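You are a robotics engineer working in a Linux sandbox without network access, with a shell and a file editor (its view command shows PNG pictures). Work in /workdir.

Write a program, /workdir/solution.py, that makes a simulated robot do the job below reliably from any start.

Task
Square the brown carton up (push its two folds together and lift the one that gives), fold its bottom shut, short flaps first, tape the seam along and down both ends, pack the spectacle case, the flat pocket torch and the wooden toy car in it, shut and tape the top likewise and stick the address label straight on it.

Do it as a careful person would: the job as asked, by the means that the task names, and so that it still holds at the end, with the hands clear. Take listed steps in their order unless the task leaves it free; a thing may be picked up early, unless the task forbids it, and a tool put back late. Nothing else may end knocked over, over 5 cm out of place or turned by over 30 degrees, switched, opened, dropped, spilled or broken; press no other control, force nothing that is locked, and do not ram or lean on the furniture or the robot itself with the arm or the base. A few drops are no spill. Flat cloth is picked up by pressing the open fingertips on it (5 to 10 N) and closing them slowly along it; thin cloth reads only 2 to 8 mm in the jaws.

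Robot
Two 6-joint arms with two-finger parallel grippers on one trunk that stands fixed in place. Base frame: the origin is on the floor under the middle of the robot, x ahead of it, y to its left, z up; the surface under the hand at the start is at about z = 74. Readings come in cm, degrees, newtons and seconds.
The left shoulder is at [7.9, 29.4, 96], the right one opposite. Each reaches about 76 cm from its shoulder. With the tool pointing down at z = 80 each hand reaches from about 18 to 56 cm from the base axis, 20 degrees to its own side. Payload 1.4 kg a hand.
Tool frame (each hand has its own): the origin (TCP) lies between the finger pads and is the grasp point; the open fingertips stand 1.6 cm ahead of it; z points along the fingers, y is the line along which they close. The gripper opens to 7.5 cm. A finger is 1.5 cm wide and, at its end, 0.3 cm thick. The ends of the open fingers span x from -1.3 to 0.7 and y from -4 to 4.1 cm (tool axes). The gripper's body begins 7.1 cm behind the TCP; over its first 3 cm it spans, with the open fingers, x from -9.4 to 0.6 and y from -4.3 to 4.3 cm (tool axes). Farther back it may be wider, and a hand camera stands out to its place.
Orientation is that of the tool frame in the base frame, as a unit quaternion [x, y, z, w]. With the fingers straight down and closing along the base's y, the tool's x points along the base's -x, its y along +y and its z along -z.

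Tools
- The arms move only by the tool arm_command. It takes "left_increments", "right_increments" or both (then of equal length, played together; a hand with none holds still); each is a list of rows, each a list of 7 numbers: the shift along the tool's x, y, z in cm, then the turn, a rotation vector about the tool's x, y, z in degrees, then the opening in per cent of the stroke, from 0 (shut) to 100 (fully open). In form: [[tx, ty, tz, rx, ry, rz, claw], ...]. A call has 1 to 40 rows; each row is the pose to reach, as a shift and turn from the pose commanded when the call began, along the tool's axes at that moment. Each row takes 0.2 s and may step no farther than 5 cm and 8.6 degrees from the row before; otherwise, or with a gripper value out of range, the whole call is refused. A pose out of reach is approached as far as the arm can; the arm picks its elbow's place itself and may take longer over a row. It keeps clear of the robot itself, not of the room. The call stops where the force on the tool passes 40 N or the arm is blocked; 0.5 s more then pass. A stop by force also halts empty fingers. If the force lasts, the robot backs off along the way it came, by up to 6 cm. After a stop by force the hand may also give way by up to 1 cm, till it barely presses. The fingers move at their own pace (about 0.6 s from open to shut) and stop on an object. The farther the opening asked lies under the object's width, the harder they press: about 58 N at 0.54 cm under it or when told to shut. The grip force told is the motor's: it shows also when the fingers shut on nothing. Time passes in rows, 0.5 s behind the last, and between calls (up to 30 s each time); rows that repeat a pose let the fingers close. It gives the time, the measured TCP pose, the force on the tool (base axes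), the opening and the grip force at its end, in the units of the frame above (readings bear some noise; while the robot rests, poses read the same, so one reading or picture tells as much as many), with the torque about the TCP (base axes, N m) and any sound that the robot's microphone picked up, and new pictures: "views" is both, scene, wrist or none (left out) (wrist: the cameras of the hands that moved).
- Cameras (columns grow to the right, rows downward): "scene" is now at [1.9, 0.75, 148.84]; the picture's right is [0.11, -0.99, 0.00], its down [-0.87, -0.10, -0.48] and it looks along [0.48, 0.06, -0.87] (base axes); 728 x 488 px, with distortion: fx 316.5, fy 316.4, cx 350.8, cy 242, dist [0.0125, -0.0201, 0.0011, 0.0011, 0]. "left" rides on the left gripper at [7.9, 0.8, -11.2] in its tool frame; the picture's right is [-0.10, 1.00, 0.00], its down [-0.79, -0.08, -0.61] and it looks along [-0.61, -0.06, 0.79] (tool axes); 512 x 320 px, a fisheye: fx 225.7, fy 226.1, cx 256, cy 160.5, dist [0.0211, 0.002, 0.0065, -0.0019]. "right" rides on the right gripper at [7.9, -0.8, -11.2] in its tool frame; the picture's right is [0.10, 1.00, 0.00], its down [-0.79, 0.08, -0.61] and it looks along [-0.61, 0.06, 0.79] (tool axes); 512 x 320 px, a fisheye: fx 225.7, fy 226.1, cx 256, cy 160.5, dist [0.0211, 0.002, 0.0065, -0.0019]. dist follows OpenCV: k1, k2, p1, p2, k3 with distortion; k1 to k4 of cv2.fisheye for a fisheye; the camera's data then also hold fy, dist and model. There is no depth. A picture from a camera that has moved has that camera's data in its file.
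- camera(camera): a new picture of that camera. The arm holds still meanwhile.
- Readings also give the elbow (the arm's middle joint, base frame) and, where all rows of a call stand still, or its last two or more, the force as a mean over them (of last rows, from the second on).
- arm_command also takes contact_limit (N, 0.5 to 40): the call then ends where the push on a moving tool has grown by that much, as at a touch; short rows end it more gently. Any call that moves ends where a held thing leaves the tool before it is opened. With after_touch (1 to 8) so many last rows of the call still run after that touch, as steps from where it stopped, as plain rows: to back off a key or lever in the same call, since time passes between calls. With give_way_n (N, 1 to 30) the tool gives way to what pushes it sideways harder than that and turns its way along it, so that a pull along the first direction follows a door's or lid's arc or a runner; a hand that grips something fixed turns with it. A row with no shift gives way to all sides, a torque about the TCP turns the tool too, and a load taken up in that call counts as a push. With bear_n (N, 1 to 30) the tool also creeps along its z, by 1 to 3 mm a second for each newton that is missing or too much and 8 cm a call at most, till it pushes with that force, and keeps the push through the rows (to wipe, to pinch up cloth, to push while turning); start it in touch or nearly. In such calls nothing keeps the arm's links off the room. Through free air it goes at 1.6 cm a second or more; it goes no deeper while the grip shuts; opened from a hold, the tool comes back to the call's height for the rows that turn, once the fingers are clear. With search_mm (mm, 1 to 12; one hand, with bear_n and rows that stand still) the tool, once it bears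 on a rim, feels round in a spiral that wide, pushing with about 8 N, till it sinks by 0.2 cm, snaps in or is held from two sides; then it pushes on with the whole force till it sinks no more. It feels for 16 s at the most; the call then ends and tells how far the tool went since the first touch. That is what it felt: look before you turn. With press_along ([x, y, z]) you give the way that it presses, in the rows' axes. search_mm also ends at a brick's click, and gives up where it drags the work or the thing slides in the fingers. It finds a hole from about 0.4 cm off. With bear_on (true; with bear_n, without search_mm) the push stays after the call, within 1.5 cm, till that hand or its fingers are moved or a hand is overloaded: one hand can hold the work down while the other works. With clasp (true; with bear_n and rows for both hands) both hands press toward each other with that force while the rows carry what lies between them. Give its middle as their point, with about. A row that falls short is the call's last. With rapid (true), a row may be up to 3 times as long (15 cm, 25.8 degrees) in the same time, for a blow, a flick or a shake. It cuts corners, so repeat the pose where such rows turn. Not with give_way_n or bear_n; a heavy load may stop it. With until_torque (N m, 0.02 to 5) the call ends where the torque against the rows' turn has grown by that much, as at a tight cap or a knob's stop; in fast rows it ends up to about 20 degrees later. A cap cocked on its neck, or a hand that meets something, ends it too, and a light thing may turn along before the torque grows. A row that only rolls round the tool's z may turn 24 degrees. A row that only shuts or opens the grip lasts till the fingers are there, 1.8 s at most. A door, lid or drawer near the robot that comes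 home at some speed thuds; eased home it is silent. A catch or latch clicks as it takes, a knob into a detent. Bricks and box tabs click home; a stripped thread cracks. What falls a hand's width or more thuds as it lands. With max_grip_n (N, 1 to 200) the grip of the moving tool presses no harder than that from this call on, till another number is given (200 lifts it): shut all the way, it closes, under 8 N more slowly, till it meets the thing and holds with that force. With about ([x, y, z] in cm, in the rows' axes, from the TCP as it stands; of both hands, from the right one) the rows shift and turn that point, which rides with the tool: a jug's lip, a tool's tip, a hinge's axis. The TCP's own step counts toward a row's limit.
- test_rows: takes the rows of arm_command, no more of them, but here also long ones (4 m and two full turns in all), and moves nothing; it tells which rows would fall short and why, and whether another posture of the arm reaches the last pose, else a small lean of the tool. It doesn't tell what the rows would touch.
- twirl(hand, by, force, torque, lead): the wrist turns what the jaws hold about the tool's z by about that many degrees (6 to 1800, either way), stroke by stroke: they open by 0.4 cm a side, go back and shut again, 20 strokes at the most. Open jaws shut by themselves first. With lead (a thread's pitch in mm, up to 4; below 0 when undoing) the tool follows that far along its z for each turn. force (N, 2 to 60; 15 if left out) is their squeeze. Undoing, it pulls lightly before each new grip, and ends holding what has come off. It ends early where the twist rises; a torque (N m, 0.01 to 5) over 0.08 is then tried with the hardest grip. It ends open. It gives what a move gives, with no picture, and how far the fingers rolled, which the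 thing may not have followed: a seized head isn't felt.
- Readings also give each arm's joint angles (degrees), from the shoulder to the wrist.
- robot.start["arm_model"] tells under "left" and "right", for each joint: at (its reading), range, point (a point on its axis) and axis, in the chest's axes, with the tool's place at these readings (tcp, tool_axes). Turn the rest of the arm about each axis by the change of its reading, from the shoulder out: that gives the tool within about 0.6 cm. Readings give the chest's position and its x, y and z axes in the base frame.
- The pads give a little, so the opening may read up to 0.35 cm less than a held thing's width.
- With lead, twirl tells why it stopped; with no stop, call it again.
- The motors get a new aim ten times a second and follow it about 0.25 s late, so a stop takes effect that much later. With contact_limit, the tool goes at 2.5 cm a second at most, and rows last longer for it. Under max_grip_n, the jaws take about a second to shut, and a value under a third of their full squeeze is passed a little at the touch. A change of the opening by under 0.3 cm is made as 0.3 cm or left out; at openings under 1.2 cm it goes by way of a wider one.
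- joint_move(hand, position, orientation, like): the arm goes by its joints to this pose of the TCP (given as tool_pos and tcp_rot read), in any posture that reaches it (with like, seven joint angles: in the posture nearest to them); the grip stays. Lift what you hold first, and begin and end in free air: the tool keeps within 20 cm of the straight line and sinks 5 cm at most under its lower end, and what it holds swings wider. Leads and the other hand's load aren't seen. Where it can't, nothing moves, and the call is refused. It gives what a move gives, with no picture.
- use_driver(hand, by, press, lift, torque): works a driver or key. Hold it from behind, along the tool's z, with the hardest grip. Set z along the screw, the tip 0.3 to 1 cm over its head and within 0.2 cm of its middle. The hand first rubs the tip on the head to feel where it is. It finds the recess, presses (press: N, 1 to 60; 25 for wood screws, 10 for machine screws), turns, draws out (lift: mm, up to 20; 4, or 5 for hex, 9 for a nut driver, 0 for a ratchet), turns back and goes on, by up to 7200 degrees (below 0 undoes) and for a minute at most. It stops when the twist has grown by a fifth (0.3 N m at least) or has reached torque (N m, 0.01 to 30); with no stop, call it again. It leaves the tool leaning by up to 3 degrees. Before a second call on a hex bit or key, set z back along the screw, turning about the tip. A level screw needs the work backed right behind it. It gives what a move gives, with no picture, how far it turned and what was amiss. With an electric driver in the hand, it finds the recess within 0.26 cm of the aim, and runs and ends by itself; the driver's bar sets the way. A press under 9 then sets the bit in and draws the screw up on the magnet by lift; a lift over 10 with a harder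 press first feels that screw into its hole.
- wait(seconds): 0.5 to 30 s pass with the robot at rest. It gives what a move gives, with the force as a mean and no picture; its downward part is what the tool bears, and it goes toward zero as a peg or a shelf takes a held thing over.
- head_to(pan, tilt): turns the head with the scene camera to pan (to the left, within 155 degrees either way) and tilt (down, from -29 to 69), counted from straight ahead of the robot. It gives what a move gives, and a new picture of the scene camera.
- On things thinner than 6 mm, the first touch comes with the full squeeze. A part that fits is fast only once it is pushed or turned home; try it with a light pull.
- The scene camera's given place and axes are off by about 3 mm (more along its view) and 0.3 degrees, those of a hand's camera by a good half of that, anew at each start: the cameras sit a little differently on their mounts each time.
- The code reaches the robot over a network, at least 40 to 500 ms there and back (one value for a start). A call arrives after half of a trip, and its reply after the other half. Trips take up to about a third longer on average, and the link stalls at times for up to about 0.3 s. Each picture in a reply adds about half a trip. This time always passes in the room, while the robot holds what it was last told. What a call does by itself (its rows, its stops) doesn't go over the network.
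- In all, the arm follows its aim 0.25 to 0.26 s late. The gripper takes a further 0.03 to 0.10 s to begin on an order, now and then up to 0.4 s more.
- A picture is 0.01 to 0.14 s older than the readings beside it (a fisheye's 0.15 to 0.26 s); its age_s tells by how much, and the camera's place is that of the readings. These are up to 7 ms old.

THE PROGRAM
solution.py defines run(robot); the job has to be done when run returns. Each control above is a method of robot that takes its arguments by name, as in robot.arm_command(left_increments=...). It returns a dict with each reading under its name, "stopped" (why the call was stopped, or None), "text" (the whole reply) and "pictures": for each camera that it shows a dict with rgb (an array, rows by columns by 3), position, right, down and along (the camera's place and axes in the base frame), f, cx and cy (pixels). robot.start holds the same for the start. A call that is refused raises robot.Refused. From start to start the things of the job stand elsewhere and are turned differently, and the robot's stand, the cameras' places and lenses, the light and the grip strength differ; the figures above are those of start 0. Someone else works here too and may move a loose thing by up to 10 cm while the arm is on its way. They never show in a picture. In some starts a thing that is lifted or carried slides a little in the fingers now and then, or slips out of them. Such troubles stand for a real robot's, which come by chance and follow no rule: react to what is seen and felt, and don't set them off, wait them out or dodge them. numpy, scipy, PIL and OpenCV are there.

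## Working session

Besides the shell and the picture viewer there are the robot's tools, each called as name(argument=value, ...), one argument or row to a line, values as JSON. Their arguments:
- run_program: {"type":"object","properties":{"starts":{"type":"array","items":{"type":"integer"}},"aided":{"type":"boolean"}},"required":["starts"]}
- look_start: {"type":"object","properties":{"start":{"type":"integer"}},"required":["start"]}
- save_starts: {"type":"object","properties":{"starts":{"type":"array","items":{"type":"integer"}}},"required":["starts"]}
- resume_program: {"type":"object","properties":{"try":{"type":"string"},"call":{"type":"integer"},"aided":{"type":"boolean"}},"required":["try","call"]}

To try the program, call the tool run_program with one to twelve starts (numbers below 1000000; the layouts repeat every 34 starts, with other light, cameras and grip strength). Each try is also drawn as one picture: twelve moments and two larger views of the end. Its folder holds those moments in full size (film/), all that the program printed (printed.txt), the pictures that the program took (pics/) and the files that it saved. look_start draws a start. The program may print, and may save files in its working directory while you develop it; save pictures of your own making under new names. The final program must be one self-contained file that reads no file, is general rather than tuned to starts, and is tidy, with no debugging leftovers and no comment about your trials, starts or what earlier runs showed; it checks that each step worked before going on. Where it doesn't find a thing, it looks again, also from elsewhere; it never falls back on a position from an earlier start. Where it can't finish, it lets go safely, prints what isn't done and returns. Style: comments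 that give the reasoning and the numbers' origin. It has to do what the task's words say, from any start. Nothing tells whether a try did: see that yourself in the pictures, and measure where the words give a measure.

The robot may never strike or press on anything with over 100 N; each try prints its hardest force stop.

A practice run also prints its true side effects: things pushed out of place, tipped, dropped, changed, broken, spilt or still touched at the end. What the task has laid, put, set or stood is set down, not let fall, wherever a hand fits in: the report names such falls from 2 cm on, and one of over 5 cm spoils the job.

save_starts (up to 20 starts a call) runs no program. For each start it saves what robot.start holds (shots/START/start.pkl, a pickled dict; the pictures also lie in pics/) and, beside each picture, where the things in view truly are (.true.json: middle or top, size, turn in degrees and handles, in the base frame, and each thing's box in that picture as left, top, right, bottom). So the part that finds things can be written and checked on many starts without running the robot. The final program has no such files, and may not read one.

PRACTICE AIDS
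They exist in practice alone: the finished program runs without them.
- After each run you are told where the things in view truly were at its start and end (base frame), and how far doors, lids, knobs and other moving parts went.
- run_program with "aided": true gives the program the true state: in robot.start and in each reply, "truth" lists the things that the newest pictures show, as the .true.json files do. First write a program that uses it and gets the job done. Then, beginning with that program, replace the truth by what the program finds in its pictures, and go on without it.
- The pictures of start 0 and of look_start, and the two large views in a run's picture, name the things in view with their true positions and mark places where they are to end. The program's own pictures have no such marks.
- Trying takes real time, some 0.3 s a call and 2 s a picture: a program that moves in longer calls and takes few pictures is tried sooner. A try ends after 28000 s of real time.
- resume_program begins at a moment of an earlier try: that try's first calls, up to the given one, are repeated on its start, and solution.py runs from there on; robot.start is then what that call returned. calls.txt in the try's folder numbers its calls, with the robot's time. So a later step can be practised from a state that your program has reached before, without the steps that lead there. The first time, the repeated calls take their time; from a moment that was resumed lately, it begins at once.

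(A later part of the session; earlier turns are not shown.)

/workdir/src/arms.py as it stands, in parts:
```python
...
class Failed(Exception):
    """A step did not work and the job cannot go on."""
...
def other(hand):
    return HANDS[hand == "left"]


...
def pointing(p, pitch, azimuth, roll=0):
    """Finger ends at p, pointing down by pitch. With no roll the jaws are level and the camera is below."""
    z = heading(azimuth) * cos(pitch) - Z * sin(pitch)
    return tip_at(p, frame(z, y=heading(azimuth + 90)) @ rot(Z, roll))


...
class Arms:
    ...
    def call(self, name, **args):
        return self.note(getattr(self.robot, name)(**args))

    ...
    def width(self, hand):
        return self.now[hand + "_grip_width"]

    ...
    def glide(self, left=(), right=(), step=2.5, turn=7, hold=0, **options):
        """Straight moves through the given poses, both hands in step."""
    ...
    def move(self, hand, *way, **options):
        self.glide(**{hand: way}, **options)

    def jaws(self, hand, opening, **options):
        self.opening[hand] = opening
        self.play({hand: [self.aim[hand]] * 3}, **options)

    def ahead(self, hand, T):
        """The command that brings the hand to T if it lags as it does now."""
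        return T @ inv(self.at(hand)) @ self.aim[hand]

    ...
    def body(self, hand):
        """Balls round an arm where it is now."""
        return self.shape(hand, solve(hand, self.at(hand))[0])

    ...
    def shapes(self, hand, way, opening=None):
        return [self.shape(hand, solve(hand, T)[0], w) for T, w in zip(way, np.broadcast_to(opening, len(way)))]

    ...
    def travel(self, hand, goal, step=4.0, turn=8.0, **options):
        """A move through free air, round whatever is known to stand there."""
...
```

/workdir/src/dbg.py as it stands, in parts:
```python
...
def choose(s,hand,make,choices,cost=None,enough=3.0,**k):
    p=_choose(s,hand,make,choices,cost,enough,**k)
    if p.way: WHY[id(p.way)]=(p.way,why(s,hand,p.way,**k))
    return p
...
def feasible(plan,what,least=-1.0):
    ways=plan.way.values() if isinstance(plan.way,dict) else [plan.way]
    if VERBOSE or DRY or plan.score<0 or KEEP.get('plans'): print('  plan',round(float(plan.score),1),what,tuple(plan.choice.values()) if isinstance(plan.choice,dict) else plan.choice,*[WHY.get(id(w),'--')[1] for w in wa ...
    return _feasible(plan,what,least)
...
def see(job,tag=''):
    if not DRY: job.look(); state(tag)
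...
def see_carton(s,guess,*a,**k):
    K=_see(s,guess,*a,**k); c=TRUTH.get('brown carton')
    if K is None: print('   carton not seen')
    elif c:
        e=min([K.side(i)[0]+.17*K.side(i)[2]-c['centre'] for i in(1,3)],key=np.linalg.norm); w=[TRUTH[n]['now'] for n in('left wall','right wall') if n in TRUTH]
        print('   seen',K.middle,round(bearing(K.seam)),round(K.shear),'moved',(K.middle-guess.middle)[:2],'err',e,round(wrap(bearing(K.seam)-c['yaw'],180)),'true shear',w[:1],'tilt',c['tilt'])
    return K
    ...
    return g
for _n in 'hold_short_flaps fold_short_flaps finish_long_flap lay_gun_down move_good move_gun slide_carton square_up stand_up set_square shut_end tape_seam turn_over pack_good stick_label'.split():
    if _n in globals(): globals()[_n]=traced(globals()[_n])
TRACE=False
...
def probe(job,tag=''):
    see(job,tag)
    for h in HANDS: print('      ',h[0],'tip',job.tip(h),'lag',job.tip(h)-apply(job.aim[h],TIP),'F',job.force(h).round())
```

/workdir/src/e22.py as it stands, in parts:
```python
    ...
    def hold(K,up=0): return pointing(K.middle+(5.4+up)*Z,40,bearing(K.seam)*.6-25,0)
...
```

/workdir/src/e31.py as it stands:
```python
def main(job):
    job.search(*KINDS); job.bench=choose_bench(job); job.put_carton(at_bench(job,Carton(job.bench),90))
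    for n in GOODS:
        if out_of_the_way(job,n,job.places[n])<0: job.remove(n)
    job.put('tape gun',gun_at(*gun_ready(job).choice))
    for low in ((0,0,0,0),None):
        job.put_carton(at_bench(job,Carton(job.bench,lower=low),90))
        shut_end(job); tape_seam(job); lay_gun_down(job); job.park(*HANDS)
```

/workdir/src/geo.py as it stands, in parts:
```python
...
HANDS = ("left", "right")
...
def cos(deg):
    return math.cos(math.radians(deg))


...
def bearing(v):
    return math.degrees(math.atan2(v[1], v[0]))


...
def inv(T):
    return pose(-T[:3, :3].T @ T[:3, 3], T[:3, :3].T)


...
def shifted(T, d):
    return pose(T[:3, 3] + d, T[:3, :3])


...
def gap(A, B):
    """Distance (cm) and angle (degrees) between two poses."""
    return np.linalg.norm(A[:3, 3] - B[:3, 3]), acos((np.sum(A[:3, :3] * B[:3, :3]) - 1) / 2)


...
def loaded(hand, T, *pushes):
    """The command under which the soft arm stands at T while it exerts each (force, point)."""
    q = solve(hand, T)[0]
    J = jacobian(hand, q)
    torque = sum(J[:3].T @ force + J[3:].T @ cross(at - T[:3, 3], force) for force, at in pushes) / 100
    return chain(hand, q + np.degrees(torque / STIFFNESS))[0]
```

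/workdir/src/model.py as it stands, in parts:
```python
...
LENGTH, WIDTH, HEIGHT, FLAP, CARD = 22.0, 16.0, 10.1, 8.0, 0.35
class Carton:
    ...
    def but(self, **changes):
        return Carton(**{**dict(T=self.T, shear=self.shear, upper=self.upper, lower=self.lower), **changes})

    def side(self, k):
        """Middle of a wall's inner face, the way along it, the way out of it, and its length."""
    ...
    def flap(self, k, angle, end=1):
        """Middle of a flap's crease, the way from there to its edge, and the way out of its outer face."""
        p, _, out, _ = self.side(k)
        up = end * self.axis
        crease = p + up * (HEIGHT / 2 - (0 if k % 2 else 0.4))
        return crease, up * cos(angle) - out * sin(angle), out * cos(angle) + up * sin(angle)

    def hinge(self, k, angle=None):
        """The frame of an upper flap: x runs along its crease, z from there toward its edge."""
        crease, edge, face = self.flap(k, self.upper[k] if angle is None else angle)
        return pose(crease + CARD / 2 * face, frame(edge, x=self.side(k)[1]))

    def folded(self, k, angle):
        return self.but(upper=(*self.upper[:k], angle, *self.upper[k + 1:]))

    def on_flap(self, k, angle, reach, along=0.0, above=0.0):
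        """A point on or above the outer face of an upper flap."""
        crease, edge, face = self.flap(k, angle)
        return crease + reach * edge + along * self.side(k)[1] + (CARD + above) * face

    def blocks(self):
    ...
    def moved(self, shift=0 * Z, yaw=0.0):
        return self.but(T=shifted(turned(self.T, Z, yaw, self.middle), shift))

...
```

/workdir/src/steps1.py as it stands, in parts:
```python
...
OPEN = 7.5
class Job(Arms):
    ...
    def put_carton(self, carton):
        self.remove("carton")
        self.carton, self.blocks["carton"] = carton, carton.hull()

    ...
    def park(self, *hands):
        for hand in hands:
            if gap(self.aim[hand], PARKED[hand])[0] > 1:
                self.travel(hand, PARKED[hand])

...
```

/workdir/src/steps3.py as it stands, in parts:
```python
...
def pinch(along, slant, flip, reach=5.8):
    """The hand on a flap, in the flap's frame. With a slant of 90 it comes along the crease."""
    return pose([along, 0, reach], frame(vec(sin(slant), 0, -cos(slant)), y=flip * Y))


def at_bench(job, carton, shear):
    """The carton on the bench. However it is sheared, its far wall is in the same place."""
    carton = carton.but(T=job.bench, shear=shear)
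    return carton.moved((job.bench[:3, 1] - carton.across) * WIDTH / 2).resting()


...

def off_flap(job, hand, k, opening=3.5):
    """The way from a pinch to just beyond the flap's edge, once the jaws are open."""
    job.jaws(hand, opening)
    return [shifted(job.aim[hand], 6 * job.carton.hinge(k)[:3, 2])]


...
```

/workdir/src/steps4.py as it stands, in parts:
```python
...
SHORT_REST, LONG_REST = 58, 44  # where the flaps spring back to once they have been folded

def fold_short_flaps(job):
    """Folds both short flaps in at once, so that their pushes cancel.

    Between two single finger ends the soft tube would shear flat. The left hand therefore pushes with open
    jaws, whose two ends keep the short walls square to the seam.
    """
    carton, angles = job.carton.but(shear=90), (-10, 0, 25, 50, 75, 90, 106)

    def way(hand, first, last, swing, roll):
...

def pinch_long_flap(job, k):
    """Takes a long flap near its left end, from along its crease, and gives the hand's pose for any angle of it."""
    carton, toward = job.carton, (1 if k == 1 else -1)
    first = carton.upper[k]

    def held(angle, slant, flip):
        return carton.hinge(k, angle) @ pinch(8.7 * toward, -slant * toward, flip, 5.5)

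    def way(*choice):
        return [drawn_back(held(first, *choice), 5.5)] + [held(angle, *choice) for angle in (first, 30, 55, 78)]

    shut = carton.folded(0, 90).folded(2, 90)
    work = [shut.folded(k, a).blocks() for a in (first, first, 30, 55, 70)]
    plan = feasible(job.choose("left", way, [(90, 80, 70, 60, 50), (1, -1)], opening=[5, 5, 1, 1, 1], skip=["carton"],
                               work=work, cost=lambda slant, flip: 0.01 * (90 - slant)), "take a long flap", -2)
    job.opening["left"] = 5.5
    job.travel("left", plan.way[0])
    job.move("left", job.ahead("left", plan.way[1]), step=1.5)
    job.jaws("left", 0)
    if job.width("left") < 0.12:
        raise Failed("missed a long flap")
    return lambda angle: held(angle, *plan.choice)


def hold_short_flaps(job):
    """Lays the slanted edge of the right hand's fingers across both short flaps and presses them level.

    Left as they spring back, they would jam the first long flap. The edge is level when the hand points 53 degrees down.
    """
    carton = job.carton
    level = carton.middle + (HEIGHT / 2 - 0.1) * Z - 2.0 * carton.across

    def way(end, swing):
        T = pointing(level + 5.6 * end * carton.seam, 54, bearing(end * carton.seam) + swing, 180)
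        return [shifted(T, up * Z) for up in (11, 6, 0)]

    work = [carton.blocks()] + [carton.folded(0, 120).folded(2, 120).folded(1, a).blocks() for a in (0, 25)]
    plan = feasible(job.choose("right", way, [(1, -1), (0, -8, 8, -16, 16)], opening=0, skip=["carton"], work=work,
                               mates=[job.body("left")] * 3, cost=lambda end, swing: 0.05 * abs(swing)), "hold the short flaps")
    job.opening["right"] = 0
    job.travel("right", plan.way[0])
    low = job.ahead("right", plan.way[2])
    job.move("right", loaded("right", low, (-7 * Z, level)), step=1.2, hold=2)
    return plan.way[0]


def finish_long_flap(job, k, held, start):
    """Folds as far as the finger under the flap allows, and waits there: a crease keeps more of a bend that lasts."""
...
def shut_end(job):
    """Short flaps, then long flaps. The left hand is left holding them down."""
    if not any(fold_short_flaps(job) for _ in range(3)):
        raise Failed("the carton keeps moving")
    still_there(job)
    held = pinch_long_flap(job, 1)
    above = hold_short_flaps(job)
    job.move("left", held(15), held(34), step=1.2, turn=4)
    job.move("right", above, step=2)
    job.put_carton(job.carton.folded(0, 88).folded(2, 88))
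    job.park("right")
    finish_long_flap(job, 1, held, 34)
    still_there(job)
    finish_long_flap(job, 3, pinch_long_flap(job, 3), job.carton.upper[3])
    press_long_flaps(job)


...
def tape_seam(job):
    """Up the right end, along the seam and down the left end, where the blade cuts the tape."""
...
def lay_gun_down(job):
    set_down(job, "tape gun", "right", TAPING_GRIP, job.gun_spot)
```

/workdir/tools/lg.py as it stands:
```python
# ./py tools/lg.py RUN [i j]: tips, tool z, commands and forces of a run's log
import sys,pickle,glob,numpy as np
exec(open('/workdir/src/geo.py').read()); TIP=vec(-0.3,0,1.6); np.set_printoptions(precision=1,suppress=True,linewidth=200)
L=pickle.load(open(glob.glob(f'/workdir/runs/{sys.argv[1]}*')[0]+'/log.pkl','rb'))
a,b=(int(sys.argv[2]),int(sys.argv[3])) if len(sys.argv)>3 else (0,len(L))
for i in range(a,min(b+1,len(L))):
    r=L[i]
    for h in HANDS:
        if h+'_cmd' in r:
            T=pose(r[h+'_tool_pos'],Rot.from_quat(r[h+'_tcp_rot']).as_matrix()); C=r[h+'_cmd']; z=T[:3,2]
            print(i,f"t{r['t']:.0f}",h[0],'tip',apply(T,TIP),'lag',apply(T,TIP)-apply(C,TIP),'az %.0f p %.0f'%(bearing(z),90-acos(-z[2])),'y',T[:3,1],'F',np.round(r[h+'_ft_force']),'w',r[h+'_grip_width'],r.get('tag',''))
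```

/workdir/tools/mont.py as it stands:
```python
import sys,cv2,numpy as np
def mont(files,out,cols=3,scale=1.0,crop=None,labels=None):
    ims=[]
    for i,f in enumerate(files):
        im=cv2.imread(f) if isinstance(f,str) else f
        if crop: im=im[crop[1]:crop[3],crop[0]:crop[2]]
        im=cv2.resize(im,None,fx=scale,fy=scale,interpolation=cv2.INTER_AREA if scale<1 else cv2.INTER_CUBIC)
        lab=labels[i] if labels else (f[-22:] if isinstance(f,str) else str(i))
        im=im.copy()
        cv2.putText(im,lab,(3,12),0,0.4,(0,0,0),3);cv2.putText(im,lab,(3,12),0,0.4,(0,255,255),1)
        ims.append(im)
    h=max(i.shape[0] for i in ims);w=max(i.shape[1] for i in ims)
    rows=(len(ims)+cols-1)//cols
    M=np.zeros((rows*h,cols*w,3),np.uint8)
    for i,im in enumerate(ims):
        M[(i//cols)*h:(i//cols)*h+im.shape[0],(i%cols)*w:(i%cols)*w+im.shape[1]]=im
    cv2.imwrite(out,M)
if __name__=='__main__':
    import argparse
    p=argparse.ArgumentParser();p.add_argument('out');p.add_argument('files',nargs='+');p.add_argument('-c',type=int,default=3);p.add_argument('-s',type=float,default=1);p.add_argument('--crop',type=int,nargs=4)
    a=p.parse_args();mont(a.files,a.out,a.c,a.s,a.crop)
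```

resume_program(
  try="044_start3",
  call=45,
  aided=true,
)

```text
start 3: the program ran to its end; ended at 128 s after 17 calls; force stops 0; side effects: lost carton left bottom is still touched; lost carton right bottom is still touched; lost carton back bottom is still touched; picture: runs/047_start3/film.png
truly, at the start (base frame, cm): brown carton middle [47.0, -17.0, 74.2], turned -90.0 degrees; spectacle case middle [41.6, 19.4, 75.7], turned -20.0 degrees; brown carton inside top [42.5, -17.0, 82.3], turned -90.0 degrees; flat pocket torch middle [54.1, 8.8, 75.5], turned -91.0 degrees; wooden toy car middle [31.1, 7.2, 75.9], turned 86.0 degrees; address label middle [66.5, 8.0, 81.5], turned -90.0 degrees; brown carton front bottom flap middle [37.9, -17.0, 74.2], turned to 0.0 degrees (shut 90.0, open 0.0); brown carton left bottom flap middle [38.3, -14.0, 74.8], turned to 0.0 degrees (shut 90.0, open 0.0); brown carton back bottom flap middle [37.9, -33.0, 75.1], turned to 0.0 degrees (shut 90.0, open 0.0); brown carton left wall middle [47.0, -14.0, 74.8], turned to 2.0 degrees (shut 90.0, open 0.0); brown carton back wall middle [47.0, -33.0, 75.1], turned to 178.0 degrees (shut 90.0, open 0.0); brown carton left top flap middle [55.7, -14.0, 74.8], turned to 0.0 degrees (shut 90.0, open 0.0); brown carton front top flap middle [56.1, -17.0, 74.2], turned to 0.0 degrees (shut 90.0, open 0.0); brown carton back top flap middle [56.1, -33.0, 75.1], turned to 0.0 degrees (shut 90.0, open 0.0)
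truly, at the end (base frame, cm): brown carton middle [38.9, -27.4, 87.1], turned -30.0 degrees; brown carton right bottom flap middle [55.1, -27.7, 95.2], turned to 34.0 degrees (shut 90.0, open 0.0); brown carton left bottom flap middle [37.3, -19.7, 95.7], turned to 19.7 degrees (shut 90.0, open 0.0); brown carton back bottom flap middle [54.6, -19.5, 96.0], turned to -21.5 degrees (shut 90.0, open 0.0); brown carton right wall middle [56.0, -29.8, 87.1], turned to 52.7 degrees (shut 90.0, open 0.0); brown carton front bottom flap middle [38.5, -28.0, 96.2], turned to -10.7 degrees (shut 90.0, open 0.0); brown carton right top flap middle [56.0, -29.7, 78.4], turned to 0.8 degrees (shut 90.0, open 0.0); brown carton front top flap middle [38.9, -27.4, 78.0], turned to -0.8 degrees (shut 90.0, open 0.0); carton leaflet middle [84.9, -31.0, 87.3], turned -90.0 degrees
truly, parts that move: brown carton front bottom flap turns from 90 (shut) to 0 (open) degrees: 0 at the start, -10.7 to 0 on the way, -10.7 at the end; brown carton left bottom flap turns from 90 (shut) to 0 (open) degrees: 0 at the start, -0.2 to 20.2 on the way, 19.7 at the end; brown carton back bottom flap turns from 90 (shut) to 0 (open) degrees: 0 at the start, -21.5 to 0 on the way, -21.5 at the end; brown carton left wall turns from 90 (shut) to 0 (open) degrees: 2 at the start, 2 to 83.6 on the way, 52.8 at the end; brown carton back wall turns from 90 (shut) to 0 (open) degrees: 178 at the start, 96.4 to 178 on the way, 127.2 at the end; brown carton left top flap turns from 90 (shut) to 0 (open) degrees: 0 at the start, -0.7 to 0 on the way, -0.7 at the end; brown carton front top flap turns from 90 (shut) to 0 (open) degrees: 0 at the start, -0.9 to 1.3 on the way, -0.8 at the end; brown carton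 back top flap turns from 90 (shut) to 0 (open) degrees: 0 at the start, 0 to 1.7 on the way, 0.8 at the end
```

```bash
cd /workdir && ./show 047 200 70
```

```text
## 047_start3
   TRUTH 0 [39.1, -24.7, 87.1] -60.0 90 walls 83 97 83 bot 2 2 -1 -2 top -1 1 1 2
       l tip [ 40.9 -11.2  97.9] lag [-0.1  0.1 -0.1] F [-2.  2. -1.]
       r tip [ 52.5 -31.5  97.8] lag [ 0.   0.  -0.2] F [-1.  1. -1.]
   TRUTH 10 [39.2, -24.8, 87.1] -59.0 90 walls 83 97 83 bot 10 8 -1 -2 top -1 1 1 2
       l tip [ 41.3 -12.2  97.8] lag [-0.3  0.  -0.2] F [-2.  4.  0.]
       r tip [ 52.3 -30.9  97.8] lag [ 0.3 -0.3 -0.2] F [ 3. -4.  0.]
   TRUTH 20 [37.4, -26.7, 87.1] -45.0 90 walls 75 105 75 bot 13 11 -1 -2 top -1 1 1 1
       l tip [ 41.8 -13.1  97.6] lag [-0.4  0.  -0.3] F [-3.  4.  0.]
       r tip [ 52.1 -30.1  97.7] lag [ 0.7 -0.5 -0.1] F [ 4. -5.  2.]
   TRUTH 30 [37.4, -26.8, 87.1] -43.0 90 walls 69 111 69 bot 16 18 -4 -4 top -1 1 0 1
       l tip [ 42.1 -14.1  97.4] lag [-0.5 -0.  -0.1] F [-6.  8.  2.]
       r tip [ 52.2 -29.6  97.5] lag [ 1.3 -0.9  0. ] F [ 3. -4.  2.]
   TRUTH 40 [37.4, -26.9, 87.1] -41.0 90 walls 64 116 64 bot 18 24 -6 -10 top -1 1 -1 0
       l tip [ 42.5 -15.1  97.1] lag [-0.6 -0.2  0.1] F [-7. 10.  4.]
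       r tip [ 52.3 -29.   97.2] lag [ 1.9 -1.1  0.2] F [ 4. -6.  3.]
   TRUTH 50 [37.5, -27.0, 87.1] -38.0 90 walls 58 122 58 bot 20 28 -9 -14 top -1 1 -1 0
       l tip [ 42.8 -15.9  96.7] lag [-0.7 -0.2  0.4] F [-9. 10.  7.]
       r tip [ 52.7 -28.6  96.9] lag [ 2.7 -1.4  0.7] F [ 6. -6.  6.]
   TRUTH 60 [38.9, -27.4, 87.1] -30.0 90 walls 53 127 53 bot 20 34 -11 -21 top -1 1 -1 1
       l tip [ 43.3 -16.7  96.1] lag [-0.6 -0.4  0.7] F [-7.  9.  6.]
       r tip [ 52.6 -28.   96.2] lag [ 3.  -1.5  0.8] F [ 3. -6.  5.]
```

```bash
cd /workdir && cat > src/e33.py <<'E'
def main(job):
    carton, angles = job.carton, (-10, 0, 8,12,16,20,26)
    def way(hand, first, last, swing, roll):
        k = 0 if hand == "right" else 2
        return [pointing(carton.on_flap(k, a, 6.3, above=1.5 if a < 0 else 0.3), first + (last - first) * max(a, 0) / 106,
                          bearing(-carton.side(k)[2]) + swing, roll) for a in angles]
    job.opening.update(left=0, right=0)
    W={'left':way('left',15,45,0,0),'right':way('right',30,75,-50,0)}
    for hand in HANDS: job.travel(hand, W[hand][0])
    for i in range(2,7):
        job.glide(**{h:[w[i]] for h,w in W.items()},step=1.2); probe(job,angles[i]); job.call('wait',seconds=6); see(job,'later')
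E
./build e33 044_start3 "moved tape gun"
```

```text
resume try 044_start3 call 45 (logidx 45)
```

resume_program(
  try="044_start3",
  call=45,
  aided=true,
)

```text
start 3: the program ran to its end; ended at 160 s after 23 calls; force stops 0; side effects: lost carton right bottom is still touched; lost carton left bottom is still touched; lost carton back bottom is still touched; picture: runs/048_start3/film.png
truly, at the start (base frame, cm): brown carton middle [47.0, -17.0, 74.2], turned -90.0 degrees; spectacle case middle [41.6, 19.4, 75.7], turned -20.0 degrees; brown carton inside top [42.5, -17.0, 82.3], turned -90.0 degrees; flat pocket torch middle [54.1, 8.8, 75.5], turned -91.0 degrees; wooden toy car middle [31.1, 7.2, 75.9], turned 86.0 degrees; address label middle [66.5, 8.0, 81.5], turned -90.0 degrees; brown carton front bottom flap middle [37.9, -17.0, 74.2], turned to 0.0 degrees (shut 90.0, open 0.0); brown carton left bottom flap middle [38.3, -14.0, 74.8], turned to 0.0 degrees (shut 90.0, open 0.0); brown carton back bottom flap middle [37.9, -33.0, 75.1], turned to 0.0 degrees (shut 90.0, open 0.0); brown carton left wall middle [47.0, -14.0, 74.8], turned to 2.0 degrees (shut 90.0, open 0.0); brown carton back wall middle [47.0, -33.0, 75.1], turned to 178.0 degrees (shut 90.0, open 0.0); brown carton left top flap middle [55.7, -14.0, 74.8], turned to 0.0 degrees (shut 90.0, open 0.0); brown carton front top flap middle [56.1, -17.0, 74.2], turned to 0.0 degrees (shut 90.0, open 0.0); brown carton back top flap middle [56.1, -33.0, 75.1], turned to 0.0 degrees (shut 90.0, open 0.0)
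truly, at the end (base frame, cm): brown carton middle [35.3, -25.8, 87.1], turned -35.0 degrees; brown carton right bottom flap middle [51.9, -29.1, 95.9], turned to 3.8 degrees (shut 90.0, open 0.0); brown carton back bottom flap middle [50.6, -19.8, 96.3], turned to -1.6 degrees (shut 90.0, open 0.0); brown carton right wall middle [52.0, -29.4, 87.1], turned to 55.6 degrees (shut 90.0, open 0.0); brown carton front bottom flap middle [35.3, -25.8, 96.3], turned to -0.9 degrees (shut 90.0, open 0.0); brown carton back wall middle [50.5, -19.9, 87.1], turned to 124.4 degrees (shut 90.0, open 0.0); brown carton right top flap middle [52.0, -29.3, 78.4], turned to 0.8 degrees (shut 90.0, open 0.0); brown carton back top flap middle [50.5, -20.0, 78.0], turned to 0.9 degrees (shut 90.0, open 0.0); brown carton front top flap middle [35.4, -25.7, 78.0], turned to 1.0 degrees (shut 90.0, open 0.0); carton leaflet middle [84.9, -31.0, 87.3], turned -90.0 degrees
truly, parts that move: brown carton front bottom flap turns from 90 (shut) to 0 (open) degrees: 0 at the start, -0.9 to 0 on the way, -0.9 at the end; brown carton left bottom flap turns from 90 (shut) to 0 (open) degrees: 0 at the start, -0.2 to 8.1 on the way, 2.1 at the end; brown carton back bottom flap turns from 90 (shut) to 0 (open) degrees: 0 at the start, -1.6 to 0 on the way, -1.6 at the end; brown carton left wall turns from 90 (shut) to 0 (open) degrees: 2 at the start, 2 to 83.6 on the way, 55.6 at the end; brown carton back wall turns from 90 (shut) to 0 (open) degrees: 178 at the start, 96.4 to 178 on the way, 124.4 at the end; brown carton left top flap turns from 90 (shut) to 0 (open) degrees: 0 at the start, -0.7 to 0 on the way, -0.7 at the end; brown carton front top flap turns from 90 (shut) to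 0 (open) degrees: 0 at the start, 0 to 1.3 on the way, 1 at the end; brown carton back top flap turns from 90 (shut) to 0 (open) degrees: 0 at the start, 0 to 1.7 on the way, 0.9 at the end
```

```bash
cd /workdir && ./show 048 200 70
```

```text
## 048_start3
   TRUTH 8 [39.1, -24.8, 87.1] -60.0 90 walls 83 97 83 bot 5 4 -1 -2 top -1 1 1 2
       l tip [ 41.3 -12.   97.9] lag [-0.2  0.1 -0.1] F [-2.  2. -1.]
       r tip [ 52.2 -31.   97.9] lag [ 0.1 -0.2 -0.2] F [ 3. -3. -1.]
   TRUTH later [39.1, -24.8, 87.1] -60.0 90 walls 83 97 83 bot 5 4 -1 -2 top -1 1 1 -
   TRUTH 12 [39.3, -24.8, 87.1] -59.0 90 walls 82 98 82 bot 8 6 -1 -2 top -1 1 1 2
       l tip [ 41.5 -12.4  97.9] lag [-0.1  0.  -0.1] F [-2.  3. -0.]
       r tip [ 52.3 -30.7  97.9] lag [ 0.4 -0.3 -0.1] F [ 3. -3. -0.]
   TRUTH later [39.3, -24.8, 87.1] -59.0 90 walls 82 98 82 bot 8 6 -1 -2 top -1 1 1 2
   TRUTH 16 [36.7, -26.8, 87.1] -41.0 90 walls 68 112 68 bot 4 4 -1 -2 top -1 1 1 1
       l tip [ 41.7 -12.8  97.8] lag [-0.1  0.  -0.1] F [-2.  4. -1.]
       r tip [ 52.2 -30.3  97.8] lag [ 0.5 -0.3 -0.1] F [ 4. -2.  1.]
   TRUTH later [36.6, -26.8, 87.1] -41.0 90 walls 67 113 67 bot 4 4 -1 -2 top -1 1 1 1
   TRUTH 20 [35.8, -26.5, 87.1] -38.0 90 walls 61 119 61 bot 4 4 -1 -2 top -1 1 1 1
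       l tip [ 41.8 -13.3  97.8] lag [-0.1 -0.  -0.1] F [-2.  3. -0.]
       r tip [ 52.  -29.8  97.8] lag [ 0.4 -0.2 -0.1] F [ 2. -2.  0.]
   TRUTH later [35.8, -26.4, 87.1] -37.0 90 walls 60 120 60 bot 4 4 -1 -2 top -1 1 1 1
   TRUTH 26 [35.4, -25.8, 87.1] -35.0 90 walls 56 124 56 bot 2 4 -1 -2 top -1 1 1 1
       l tip [ 42.1 -13.8  97.7] lag [-0.1  0.1  0. ] F [-2.  2.  0.]
       r tip [ 51.8 -29.2  97.5] lag [ 0.4 -0.2 -0.1] F [ 3. -2.  0.]
   TRUTH later [35.3, -25.8, 87.1] -35.0 90 walls 56 124 56 bot 2 4 -1 -2 top -1 1 1 1
```

```bash
cd /workdir
python3 - <<'E'
s=open('src/steps3.py').read()
a=s.index('def off_flap')
s=s[:a]+'''def off_flap(job, hand, k):
    """Opens a pinch and leaves over the flap's edge."""
    job.jaws(hand, 3.5)
    job.move(hand, shifted(job.aim[hand], 5.5 * job.carton.hinge(k)[:3, 2]))


def take_near_flap(job, cartons, mates=None):
    """The right hand takes the near long flap from above, with a grip that it can keep through these poses of the
    carton. It keeps to the right half, since the left hand will work at the other end."""
    cartons = [job.carton] * 2 + cartons

    def way(*choice):
        held = [c.hinge(3) @ pinch(*choice) for c in cartons]
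        return [shifted(held[0], 5 * Z)] + held[1:]

    plan = feasible(job.choose("right", way, [(4, 6, 8), range(-45, 46, 15), (1, -1)], skip=["carton"], enough=2.0,
                               opening=[OPEN] * 2 + [2] * (len(cartons) - 2), work=[c.blocks() for c in cartons],
                               mates=mates and mates[:1] * 2 + mates,
                               cost=lambda along, slant, flip: 0.05 * along + 0.005 * abs(slant)), "take the near flap")
    job.opening["right"] = OPEN
    job.travel("right", plan.way[0])
    job.move("right", plan.way[1], step=1.5)
    job.jaws("right", 0)
    if job.width("right") < 0.12:
        raise Failed("missed the near long flap")
    return pinch(*plan.choice)


def see_again(job, shear=0):
    if not job.see_carton(job.carton, shear):
        raise Failed("lost sight of the carton")
    return job.carton


def set_square(job):
    """Shears the tube to square by its two long flaps: as far past it as it goes first, since the creases keep only two
    thirds of a bend. The right hand keeps hold."""
    job.carton = job.carton.but(shear=job.carton.shear + 10)
    carton, flaps = see_again(job, 20), {"left": 1, "right": 3}

    def stages(*shears):
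        return [at_bench(job, carton, shear).moved(0.6 * Z - 5 * max(0, -cos(shear)) * job.bench[:3, 0]) for shear in shears]

    def follow(cartons, **options):
        job.glide(**{h: [c.hinge(k) @ grips[h] for c in cartons] for h, k in flaps.items()}, step=1, **options)

    grips, check = {"left": inv(carton.hinge(1)) @ job.aim["left"]}, [carton] + stages(carton.shear, 90, 133)
    grips["right"] = take_near_flap(job, check, job.shapes("left", [c.hinge(1) @ grips["left"] for c in check]))
    follow(stages(*np.linspace(carton.shear, 133, 9)))
    job.call("wait", seconds=10)
    square = at_bench(job, carton, 90)
    follow(stages(*range(120, 89, -10)) + [square], hold=2)
    job.put_carton(square)
    off_flap(job, "left", 1)
    see_again(job, 10)
'''
open('src/steps3.py','w').write(s)
s=open('src/steps4.py').read()
a=s.index('def fold_short_flaps'); b=s.index('def pinch_long_flap')
s=s[:a]+'''def fold_short_flap(job, hand, inside):
    """Pushes the short flap on this hand's side in, while the other hand holds a long flap.

    The push is only so far inside that flap, where it has little lever to shear the soft tube. Friction would not
    keep the tube square: the finger ends slide on the flaps from about 8 degrees on.
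    """
    k, angles = (0 if hand == "right" else 2), (-10, 0, 25, 50, 75, 90, 106)
    cartons = [job.carton.folded(k, max(a, 0)) for a in angles]

    def way(first, last, swing, roll):
        found = [pointing(job.carton.on_flap(k, a, 6.3, WIDTH / 2 - inside, 1.5 if a < 0 else 0.3),
                          first + (last - first) * max(a, 0) / 106, bearing(-job.carton.side(k)[2]) - swing, roll) for a in angles]
        return found + [shifted(found[3], 4 * Z)]

    plan = feasible(job.choose(hand, way, [(15, 30, 45), (45, 60), range(15, 76, 15), range(-90, 181, 45)],
                               cost=lambda first, last, swing, roll: 0.01 * swing + 0.002 * abs(roll), opening=0, enough=2.5,
                               skip=["carton"], work=[c.blocks() for c in cartons + cartons[3:4]],
                               mates=[job.body(other(hand))] * 8), "fold a short flap")
    job.opening[hand] = 0
    job.travel(hand, plan.way[0])
    pushes = [loaded(hand, job.ahead(hand, T), (-4 * job.carton.flap(k, a)[2], T[:3, 3])) for T, a in zip(plan.way[2:], angles[2:])]
    job.move(hand, job.ahead(hand, plan.way[1]), *pushes, step=1.2, hold=15)
    job.move(hand, *plan.way[5:2:-1], plan.way[-1], step=1.5)
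    job.put_carton(job.carton.folded(k, SHORT_REST))


def still_there(job):
    before = job.carton
    return gap(see_again(job).T, before.T)[0] < 1.5


'''+s[b:]
s=s.replace('''    if not any(fold_short_flaps(job) for _ in range(3)):
        raise Failed("the carton keeps moving")
    still_there(job)
    held = pinch_long_flap(job, 1)
''','''    fold_short_flap(job, "left", 2.0)
    job.carton = job.carton.but(shear=90)
    see_again(job)
    held = pinch_long_flap(job, 1)
    off_flap(job, "right", 3)
    see_again(job)
    fold_short_flap(job, "right", 4.0)
''')
s=s.replace('''work=work, cost=lambda slant, flip: 0.01 * (90 - slant)), "take a long flap", -2)''','''work=work, mates=[job.body("right")] * 5, cost=lambda slant, flip: 0.01 * (90 - slant)),
                    "take a long flap", -2)''')
open('src/steps4.py','w').write(s)
s=open('src/dbg.py').read()
s=s.replace("fold_short_flaps finish","fold_short_flap finish")
open('src/dbg.py','w').write(s)
s=open('src/e31.py').read()
s=s.replace("shut_end(job);","take_near_flap(job,[]); shut_end(job);")
open('src/e31.py','w').write(s)
E
cat > src/e32.py <<'E'
def main(job):
    global TRACE; TRACE=2; KEEP['plans']=1
    take_near_flap(job,[]); shut_end(job)
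    tape_seam(job); lay_gun_down(job); job.park(*HANDS); see(job,'end')
E
./build e31; LIM=5 ./py tools/dry.py -v 3 | grep -v '==' | head -20;  ./build e32 044_start3 "moved tape gun"
```

```text
3: t396 calls 145 cpu 4 bench 46 -20 -55 moves 0
   plan 1.6 take the near flap (4, 30, 1) r q3=73@0=2.9
   plan 0.4 fold a short flap (15, 45, 30, -45) l mate@7=0.8
   plan 0.9 take a long flap (80, -1) l work4/ball3@4=1.0
   plan 1.6 fold a short flap (45, 60, 75, 90) r work1/ball10@6=3.1
   plan 2.9 hold the short flaps (1, 0) r q3=73@0=2.9
   plan 0.8 take a long flap (80, 1) l work4/ball6@4=0.9
   plan 2.9 press the long flaps (35,) l work4/ball11@1=7.8
   plan 2.4 hold the carton for the tape (6, 20, -95, -45) l mate@1=2.6
   plan 1.8 take the near flap (4, 0, 1) r q3=74@0=2.7
   plan 2.2 fold a short flap (15, 45, 15, -90) l work5/ball3@6=2.7
   plan 0.9 take a long flap (80, -1) l work3/ball3@4=1.0
   plan 1.6 fold a short flap (45, 60, 75, 90) r work1/ball10@6=3.1
   plan 3.0 hold the short flaps (1, 0) r q5=-102@0=3.2
   plan 0.8 take a long flap (80, 1) l work3/ball6@4=0.9
   plan 2.9 press the long flaps (35,) l wooden toy car@1=6.2
   plan 2.3 hold the carton for the tape (6, 20, -95, -45) l mate@1=2.5resume try 044_start3 call 45 (logidx 45)
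```

resume_program(
  try="044_start3",
  call=45,
  aided=true,
)

```text
start 3: the program ran to its end; ended at 163 s after 21 calls; force stops 1, the hardest at 55 N; side effects: lost carton back bottom is still touched; lost carton front bottom is still touched; picture: runs/049_start3/film.png
truly, at the start (base frame, cm): brown carton middle [47.0, -17.0, 74.2], turned -90.0 degrees; spectacle case middle [41.6, 19.4, 75.7], turned -20.0 degrees; brown carton inside top [42.5, -17.0, 82.3], turned -90.0 degrees; flat pocket torch middle [54.1, 8.8, 75.5], turned -91.0 degrees; wooden toy car middle [31.1, 7.2, 75.9], turned 86.0 degrees; address label middle [66.5, 8.0, 81.5], turned -90.0 degrees; brown carton front bottom flap middle [37.9, -17.0, 74.2], turned to 0.0 degrees (shut 90.0, open 0.0); brown carton left bottom flap middle [38.3, -14.0, 74.8], turned to 0.0 degrees (shut 90.0, open 0.0); brown carton back bottom flap middle [37.9, -33.0, 75.1], turned to 0.0 degrees (shut 90.0, open 0.0); brown carton left wall middle [47.0, -14.0, 74.8], turned to 2.0 degrees (shut 90.0, open 0.0); brown carton back wall middle [47.0, -33.0, 75.1], turned to 178.0 degrees (shut 90.0, open 0.0); brown carton left top flap middle [55.7, -14.0, 74.8], turned to 0.0 degrees (shut 90.0, open 0.0); brown carton front top flap middle [56.1, -17.0, 74.2], turned to 0.0 degrees (shut 90.0, open 0.0); brown carton back top flap middle [56.1, -33.0, 75.1], turned to 0.0 degrees (shut 90.0, open 0.0)
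truly, at the end (base frame, cm): brown carton middle [40.6, -25.2, 87.1], turned -64.0 degrees; spectacle case middle [41.6, 19.4, 75.7], turned -20.0 degrees; brown carton inside top [47.9, -21.7, 91.8], turned -64.0 degrees; flat pocket torch middle [54.1, 8.8, 75.5], turned -91.0 degrees; address label middle [66.5, 8.0, 81.5], turned -90.0 degrees; brown carton front bottom flap middle [40.2, -25.4, 96.3], turned to -3.3 degrees (shut 90.0, open 0.0); brown carton right bottom flap middle [51.5, -29.0, 94.4], turned to 54.4 degrees (shut 90.0, open 0.0); brown carton back bottom flap middle [56.2, -18.3, 96.7], turned to -12.8 degrees (shut 90.0, open 0.0); brown carton left bottom flap middle [44.5, -15.2, 93.9], turned to 63.1 degrees (shut 90.0, open 0.0); brown carton back wall middle [55.6, -18.6, 87.6], turned to 92.2 degrees (shut 90.0, open 0.0); brown carton left top flap middle [43.4, -11.7, 78.6], turned to -0.7 degrees (shut 90.0, open 0.0); brown carton back top flap middle [55.8, -18.5, 78.5], turned to 1.1 degrees (shut 90.0, open 0.0); label feeder middle [69.1, 8.0, 77.7], turned -90.0 degrees; carton leaflet middle [84.9, -31.0, 87.3], turned -90.0 degrees; blue tape gun middle [48.9, -63.3, 76.9], turned 16.0 degrees
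truly, parts that move: brown carton front bottom flap turns from 90 (shut) to 0 (open) degrees: 0 at the start, -3.8 to 0 on the way, -3.3 at the end; brown carton left bottom flap turns from 90 (shut) to 0 (open) degrees: 0 at the start, -0.2 to 112.3 on the way, 63.1 at the end; brown carton back bottom flap turns from 90 (shut) to 0 (open) degrees: 0 at the start, -13 to 0 on the way, -12.8 at the end; brown carton left wall turns from 90 (shut) to 0 (open) degrees: 2 at the start, 2 to 87.8 on the way, 87.8 at the end; brown carton back wall turns from 90 (shut) to 0 (open) degrees: 178 at the start, 92.2 to 178 on the way, 92.2 at the end; brown carton left top flap turns from 90 (shut) to 0 (open) degrees: 0 at the start, -0.7 to 0 on the way, -0.7 at the end; brown carton front top flap turns from 90 (shut) to 0 (open) degrees: 0 at the start, -1.1 to 1.3 on the way, -1 at the end; brown carton back top flap turns from 90 (shut) to 0 (open) degrees: 0 at the start, -0.5 to 13.4 on the way, 1.1 at the end
```

```bash
cd /workdir && ./show 049 200 70
```

```text
## 049_start3
  plan 1.6 take the near flap (4, 30, 1) r q3=76@0=2.3
  plan 0.1 fold a short flap (15, 45, 30, -45) l mate@7=0.5
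   TRUTH  [39.6, -25.0, 87.4] -63.0 90 walls 87 93 87 bot 64 0 -2 -1 top -1 1 1 0
== fold_short_flap #7 t131 cpu1
   seen [ 47.1 -21.3  87. ] -64 90 moved [0.4 0.1] err [ 0.2  0.2 -0.4] 0 true shear [87.3] tilt 90
  plan 0.9 take a long flap (80, -1) l work4/ball3@4=1.0
   seen [ 47.7 -22.   87. ] -62 90 moved [ 0.5 -0.7] err [ 0.6 -0.8 -2.8] 1 true shear [86.2] tilt 98
  plan 1.6 fold a short flap (45, 60, 75, 90) r work1/ball10@6=3.1
   TRUTH  [39.9, -25.1, 90.0] -63.0 99 walls 87 93 87 bot 63 54 -2 -5 top -1 1 - 1
== fold_short_flap #18 t152 cpu2
  plan 2.0 hold the short flaps (1, 0) r q3=77@0=2.0
#20 t160 r [ 46.4 -27.8  99.2] e [-1.4 -0.8  6.8] 8 F [-2.  1. 12.] w 0.0 stopped in row 9 (right hand): the force on the tool passed its limit at 55 N (the reading stopped in row 9 (right hand): the 
FAILED Stopped('a move was stopped: stopped in row 9 (right hand): the force on the tool passed its limit at 55 N (the readings are from after the stop); the commanded pose is now the measured one') [
```

```bash
cd /workdir && ls runs/049_start3/film runs/049_start3/pics | grep png | tr '\n' ' '; ./py tools/lg.py 049 8 21 | cut -c1-150; ./py tools/mont.py view/a.png $(ls runs/049_start3/film/*.png | tail -5 | head -4) -c 2 -s 1.5 --crop 150 0 560 280
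```

```text
00_108s.png 01_114s.png 02_122s.png 03_129s.png 04_131s.png 05_132s.png 06_140s.png 07_149s.png 08_152s.png 09_160s.png 10_163s.png 11_163s.png 072_scene.png 073_scene.png 080_scene.png 085_scene.png 089_scene.png 9 t134 l tip [50.4 -6.  99. ] lag [-0.3 -0.3  0.7] az -68 p 8 y [ 0.9  0.4 -0.3] F [1. 0. 1.] w 5.51 
10 t135 l tip [ 53.1 -10.5  96.8] lag [ 0.  -0.   0.1] az -66 p 10 y [ 0.9  0.4 -0.3] F [-2.  2.  1.] w 5.51 
11 t137 l tip [ 53.2 -10.5  96.7] lag [ 0.1 -0.1  0.1] az -66 p 11 y [ 0.9  0.4 -0.3] F [-2.  3. -0.] w 0.26 
12 t138 r tip [ 41.9 -29.1  96.7] lag [ 0.2 -0.2  0.1] az -61 p 60 y [ 0.9  0.5 -0. ] F [-1. -0. -1.] w 3.46 
13 t140 r tip [ 41.8 -29.1 102.2] lag [ 0.1 -0.1  0. ] az -61 p 60 y [ 0.9  0.5 -0. ] F [-2. -0. -1.] w 3.46 
15 t143 r tip [ 57.5 -32.3  97.5] lag [-0.3  0.1 -0.1] az 43 p 45 y [0.5 0.5 0.7] F [-3.  1.  0.] w 0.0 
16 t150 r tip [ 54.1 -24.8  90.9] lag [0.6 0.2 1. ] az 41 p 59 y [0.6 0.6 0.5] F [-0. -3.  8.] w 0.0 
17 t152 r tip [ 54.4 -26.  100. ] lag [ 0.  -0.1 -0.3] az 43 p 52 y [0.6 0.5 0.6] F [-0.  1. -1.] w 0.0 
19 t158 r tip [ 48.5 -27.9 102.9] lag [-0.  -0.  -0.1] az -61 p 54 y [-0.9 -0.5 -0. ] F [3. 0. 1.] w 0.0 
20 t160 r tip [ 46.6 -28.5  97.8] lag [-1.5 -0.9  6.8] az -68 p 53 y [-0.8 -0.5  0.1] F [-2.  1. 12.] w 0.0 
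```

View /workdir/view/a.png

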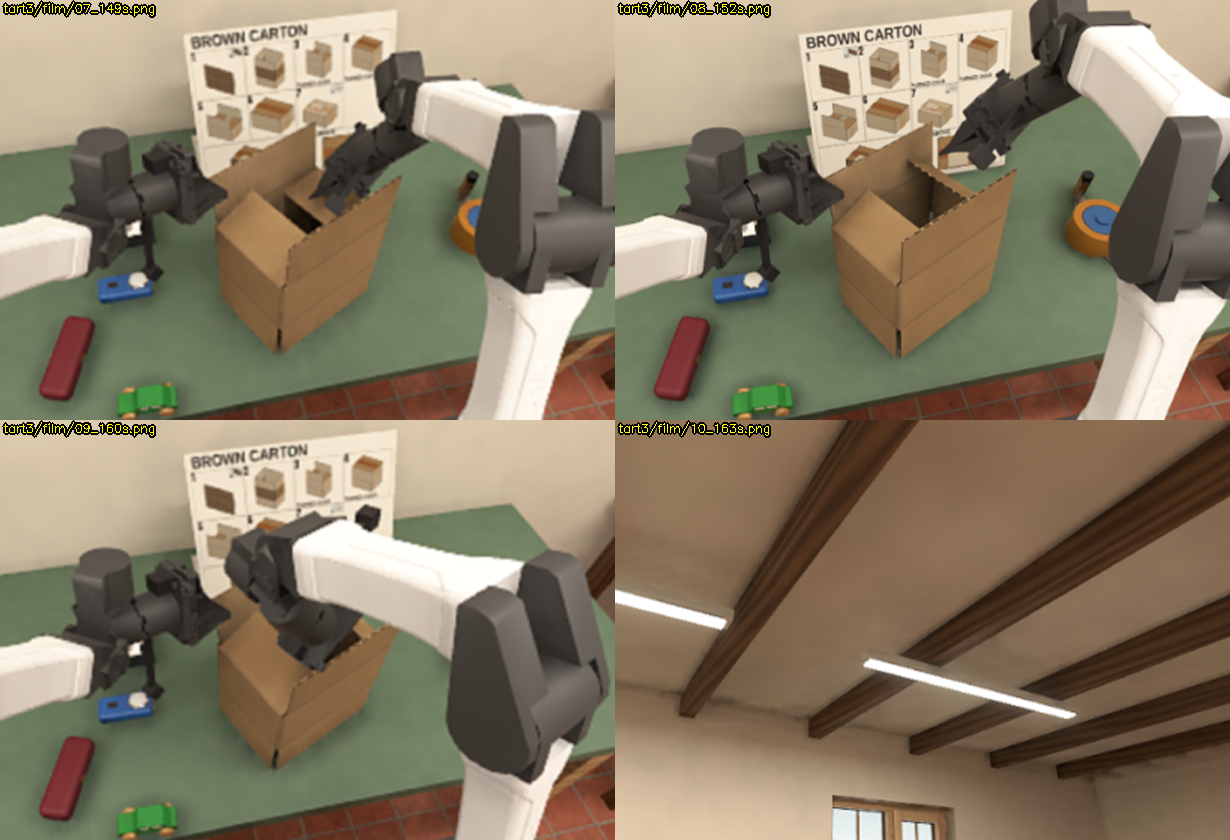

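```bash
cd /workdir && python3 - <<'E'
s=open('src/steps3.py').read()
s=s.replace('''    square = at_bench(job, carton, 90)
    follow(stages(*range(120, 89, -10)) + [square], hold=2)
    job.put_carton(square)
''','''    square = at_bench(job, carton, 90).folded(1, 0)
    follow(stages(*range(120, 89, -10)) + [square], hold=2)
    job.put_carton(square)
''')
s=s.replace('''def take_near_flap(job, cartons, mates=None):
    """The right hand takes the near long flap from above, with a grip that it can keep through these poses of the
    carton. It keeps to the right half, since the left hand will work at the other end."""
    cartons = [job.carton] * 2 + cartons
''','''SPREAD = -38  # a long flap that is bent out so far springs back to about -17 degrees


def take_near_flap(job, cartons=(), mates=None):
    """The right hand takes the near long flap from above, with a grip that it can keep through these poses of the
    carton. It keeps to the right half, since the left hand will work at the other end."""
    cartons = [job.carton] * 2 + [job.carton.folded(3, SPREAD), *cartons]
''')
s=s.replace('''mates=mates and mates[:1] * 2 + mates,
                               cost=lambda along, slant, flip: 0.05 * along + 0.005 * abs(slant)), "take the near flap")''','''mates=mates and mates[:1] * 3 + mates,
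                               cost=lambda along, slant, flip: 0.1 * (8 - along) + 0.01 * abs(slant + 15)), "take the near flap")''')
open('src/steps3.py','w').write(s)
s=open('src/steps4.py').read()
s=s.replace('''    off_flap(job, "right", 3)
    see_again(job)
''','''    spread_near_flap(job)
    see_again(job)
''')
s=s.replace('''def hold_short_flaps(job):''','''def spread_near_flap(job):
    """The right hand bends its flap out of the way and leaves it."""
    grip = inv(job.carton.hinge(3)) @ job.aim["right"]
    job.move("right", *[job.carton.hinge(3, SPREAD * share) @ grip for share in (0.5, 1)], step=1.2, turn=5, hold=8)
    job.put_carton(job.carton.folded(3, 0.45 * SPREAD))
    job.move("right", job.carton.hinge(3) @ grip, step=1.2, turn=5)
    off_flap(job, "right", 3)


def hold_short_flaps(job):''')
s=s.replace("- 2.0 * carton.across","- 2.8 * carton.across")
s=s.replace('job.move("left", held(15), held(34), step=1.2, turn=4)','job.move("left", held(15), held(32), step=1.2, turn=4)').replace("finish_long_flap(job, 1, held, 34)","finish_long_flap(job, 1, held, 32)")
open('src/steps4.py','w').write(s)
E
cat > src/e32.py <<'E'
def main(job):
    global TRACE; TRACE=2; KEEP['plans']=1; job.carton=job.carton.folded(1,0)
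    take_near_flap(job); shut_end(job)
    tape_seam(job); lay_gun_down(job); job.park(*HANDS); see(job,'end')
E
./build e31; LIM=5 ./py tools/dry.py -v 3 | grep -v '==' | head -8;  ./build e32 044_start3 "moved tape gun"
```

```text
3: t411 calls 149 cpu 4 bench 46 -20 -55 moves 0
   plan 1.6 take the near flap (8, 30, 1) r work10/ball10@2=2.4
   plan 1.3 fold a short flap (15, 45, 15, -90) l mate@7=1.7
   plan 0.9 take a long flap (80, -1) l work4/ball3@4=1.0
   plan 1.6 fold a short flap (45, 60, 75, 90) r work1/ball10@6=3.1
   plan 3.0 hold the short flaps (1, 0) r q3=72@0=3.1
   plan 0.8 take a long flap (80, 1) l work4/ball6@4=0.9
   plan 2.9 press the long flaps (35,) l work4/ball11@1=7.8resume try 044_start3 call 45 (logidx 45)
```

resume_program(
  try="044_start3",
  call=45,
  aided=true,
)

```text
start 3: the program ran to its end; ended at 141 s after 12 calls; force stops 0; side effects: lost carton front bottom is still touched; picture: runs/050_start3/film.png
truly, at the start (base frame, cm): brown carton middle [47.0, -17.0, 74.2], turned -90.0 degrees; spectacle case middle [41.6, 19.4, 75.7], turned -20.0 degrees; brown carton inside top [42.5, -17.0, 82.3], turned -90.0 degrees; flat pocket torch middle [54.1, 8.8, 75.5], turned -91.0 degrees; wooden toy car middle [31.1, 7.2, 75.9], turned 86.0 degrees; address label middle [66.5, 8.0, 81.5], turned -90.0 degrees; brown carton front bottom flap middle [37.9, -17.0, 74.2], turned to 0.0 degrees (shut 90.0, open 0.0); brown carton left bottom flap middle [38.3, -14.0, 74.8], turned to 0.0 degrees (shut 90.0, open 0.0); brown carton back bottom flap middle [37.9, -33.0, 75.1], turned to 0.0 degrees (shut 90.0, open 0.0); brown carton left wall middle [47.0, -14.0, 74.8], turned to 2.0 degrees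 (shut 90.0, open 0.0); brown carton back wall middle [47.0, -33.0, 75.1], turned to 178.0 degrees (shut 90.0, open 0.0); brown carton left top flap middle [55.7, -14.0, 74.8], turned to 0.0 degrees (shut 90.0, open 0.0); brown carton front top flap middle [56.1, -17.0, 74.2], turned to 0.0 degrees (shut 90.0, open 0.0); brown carton back top flap middle [56.1, -33.0, 75.1], turned to 0.0 degrees (shut 90.0, open 0.0)
truly, at the end (base frame, cm): brown carton middle [40.9, -23.3, 88.7], turned -64.0 degrees; brown carton inside top [48.4, -20.4, 93.5], turned -64.0 degrees; brown carton front bottom flap middle [40.9, -24.6, 97.7], turned to -3.3 degrees (shut 90.0, open 0.0); brown carton right bottom flap middle [53.9, -34.5, 95.8], turned to 0.0 degrees (shut 90.0, open 0.0); brown carton back bottom flap middle [57.5, -24.5, 97.4], turned to -1.5 degrees (shut 90.0, open 0.0); brown carton back wall middle [57.2, -23.3, 88.4], turned to 116.5 degrees (shut 90.0, open 0.0); brown carton right wall middle [53.8, -33.3, 87.1], turned to 63.5 degrees (shut 90.0, open 0.0); brown carton back top flap middle [57.0, -22.2, 79.3], turned to 0.7 degrees (shut 90.0, open 0.0); brown carton front top flap middle [40.7, -22.1, 79.7], turned to 0.0 degrees (shut 90.0, open 0.0); carton leaflet middle [84.9, -31.0, 87.3], turned -90.0 degrees; blue tape gun middle [48.9, -63.3, 76.9], turned 16.0 degrees
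truly, parts that move: brown carton front bottom flap turns from 90 (shut) to 0 (open) degrees: 0 at the start, -6.1 to 0 on the way, -3.3 at the end; brown carton left bottom flap turns from 90 (shut) to 0 (open) degrees: 0 at the start, -0.2 to 14.5 on the way, 1.5 at the end; brown carton back bottom flap turns from 90 (shut) to 0 (open) degrees: 0 at the start, -1.5 to 0 on the way, -1.5 at the end; brown carton left wall turns from 90 (shut) to 0 (open) degrees: 2 at the start, 2 to 83.6 on the way, 63.5 at the end; brown carton back wall turns from 90 (shut) to 0 (open) degrees: 178 at the start, 96.4 to 178 on the way, 116.5 at the end; brown carton left top flap turns from 90 (shut) to 0 (open) degrees: 0 at the start, -0.7 to 0 on the way, -0.7 at the end; brown carton front top flap turns from 90 (shut) to 0 (open) degrees: 0 at the start, 0 to 6.2 on the way, 0 at the end; brown carton back top flap turns from 90 (shut) to 0 (open) degrees: 0 at the start, 0 to 1.7 on the way, 0.7 at the end
```

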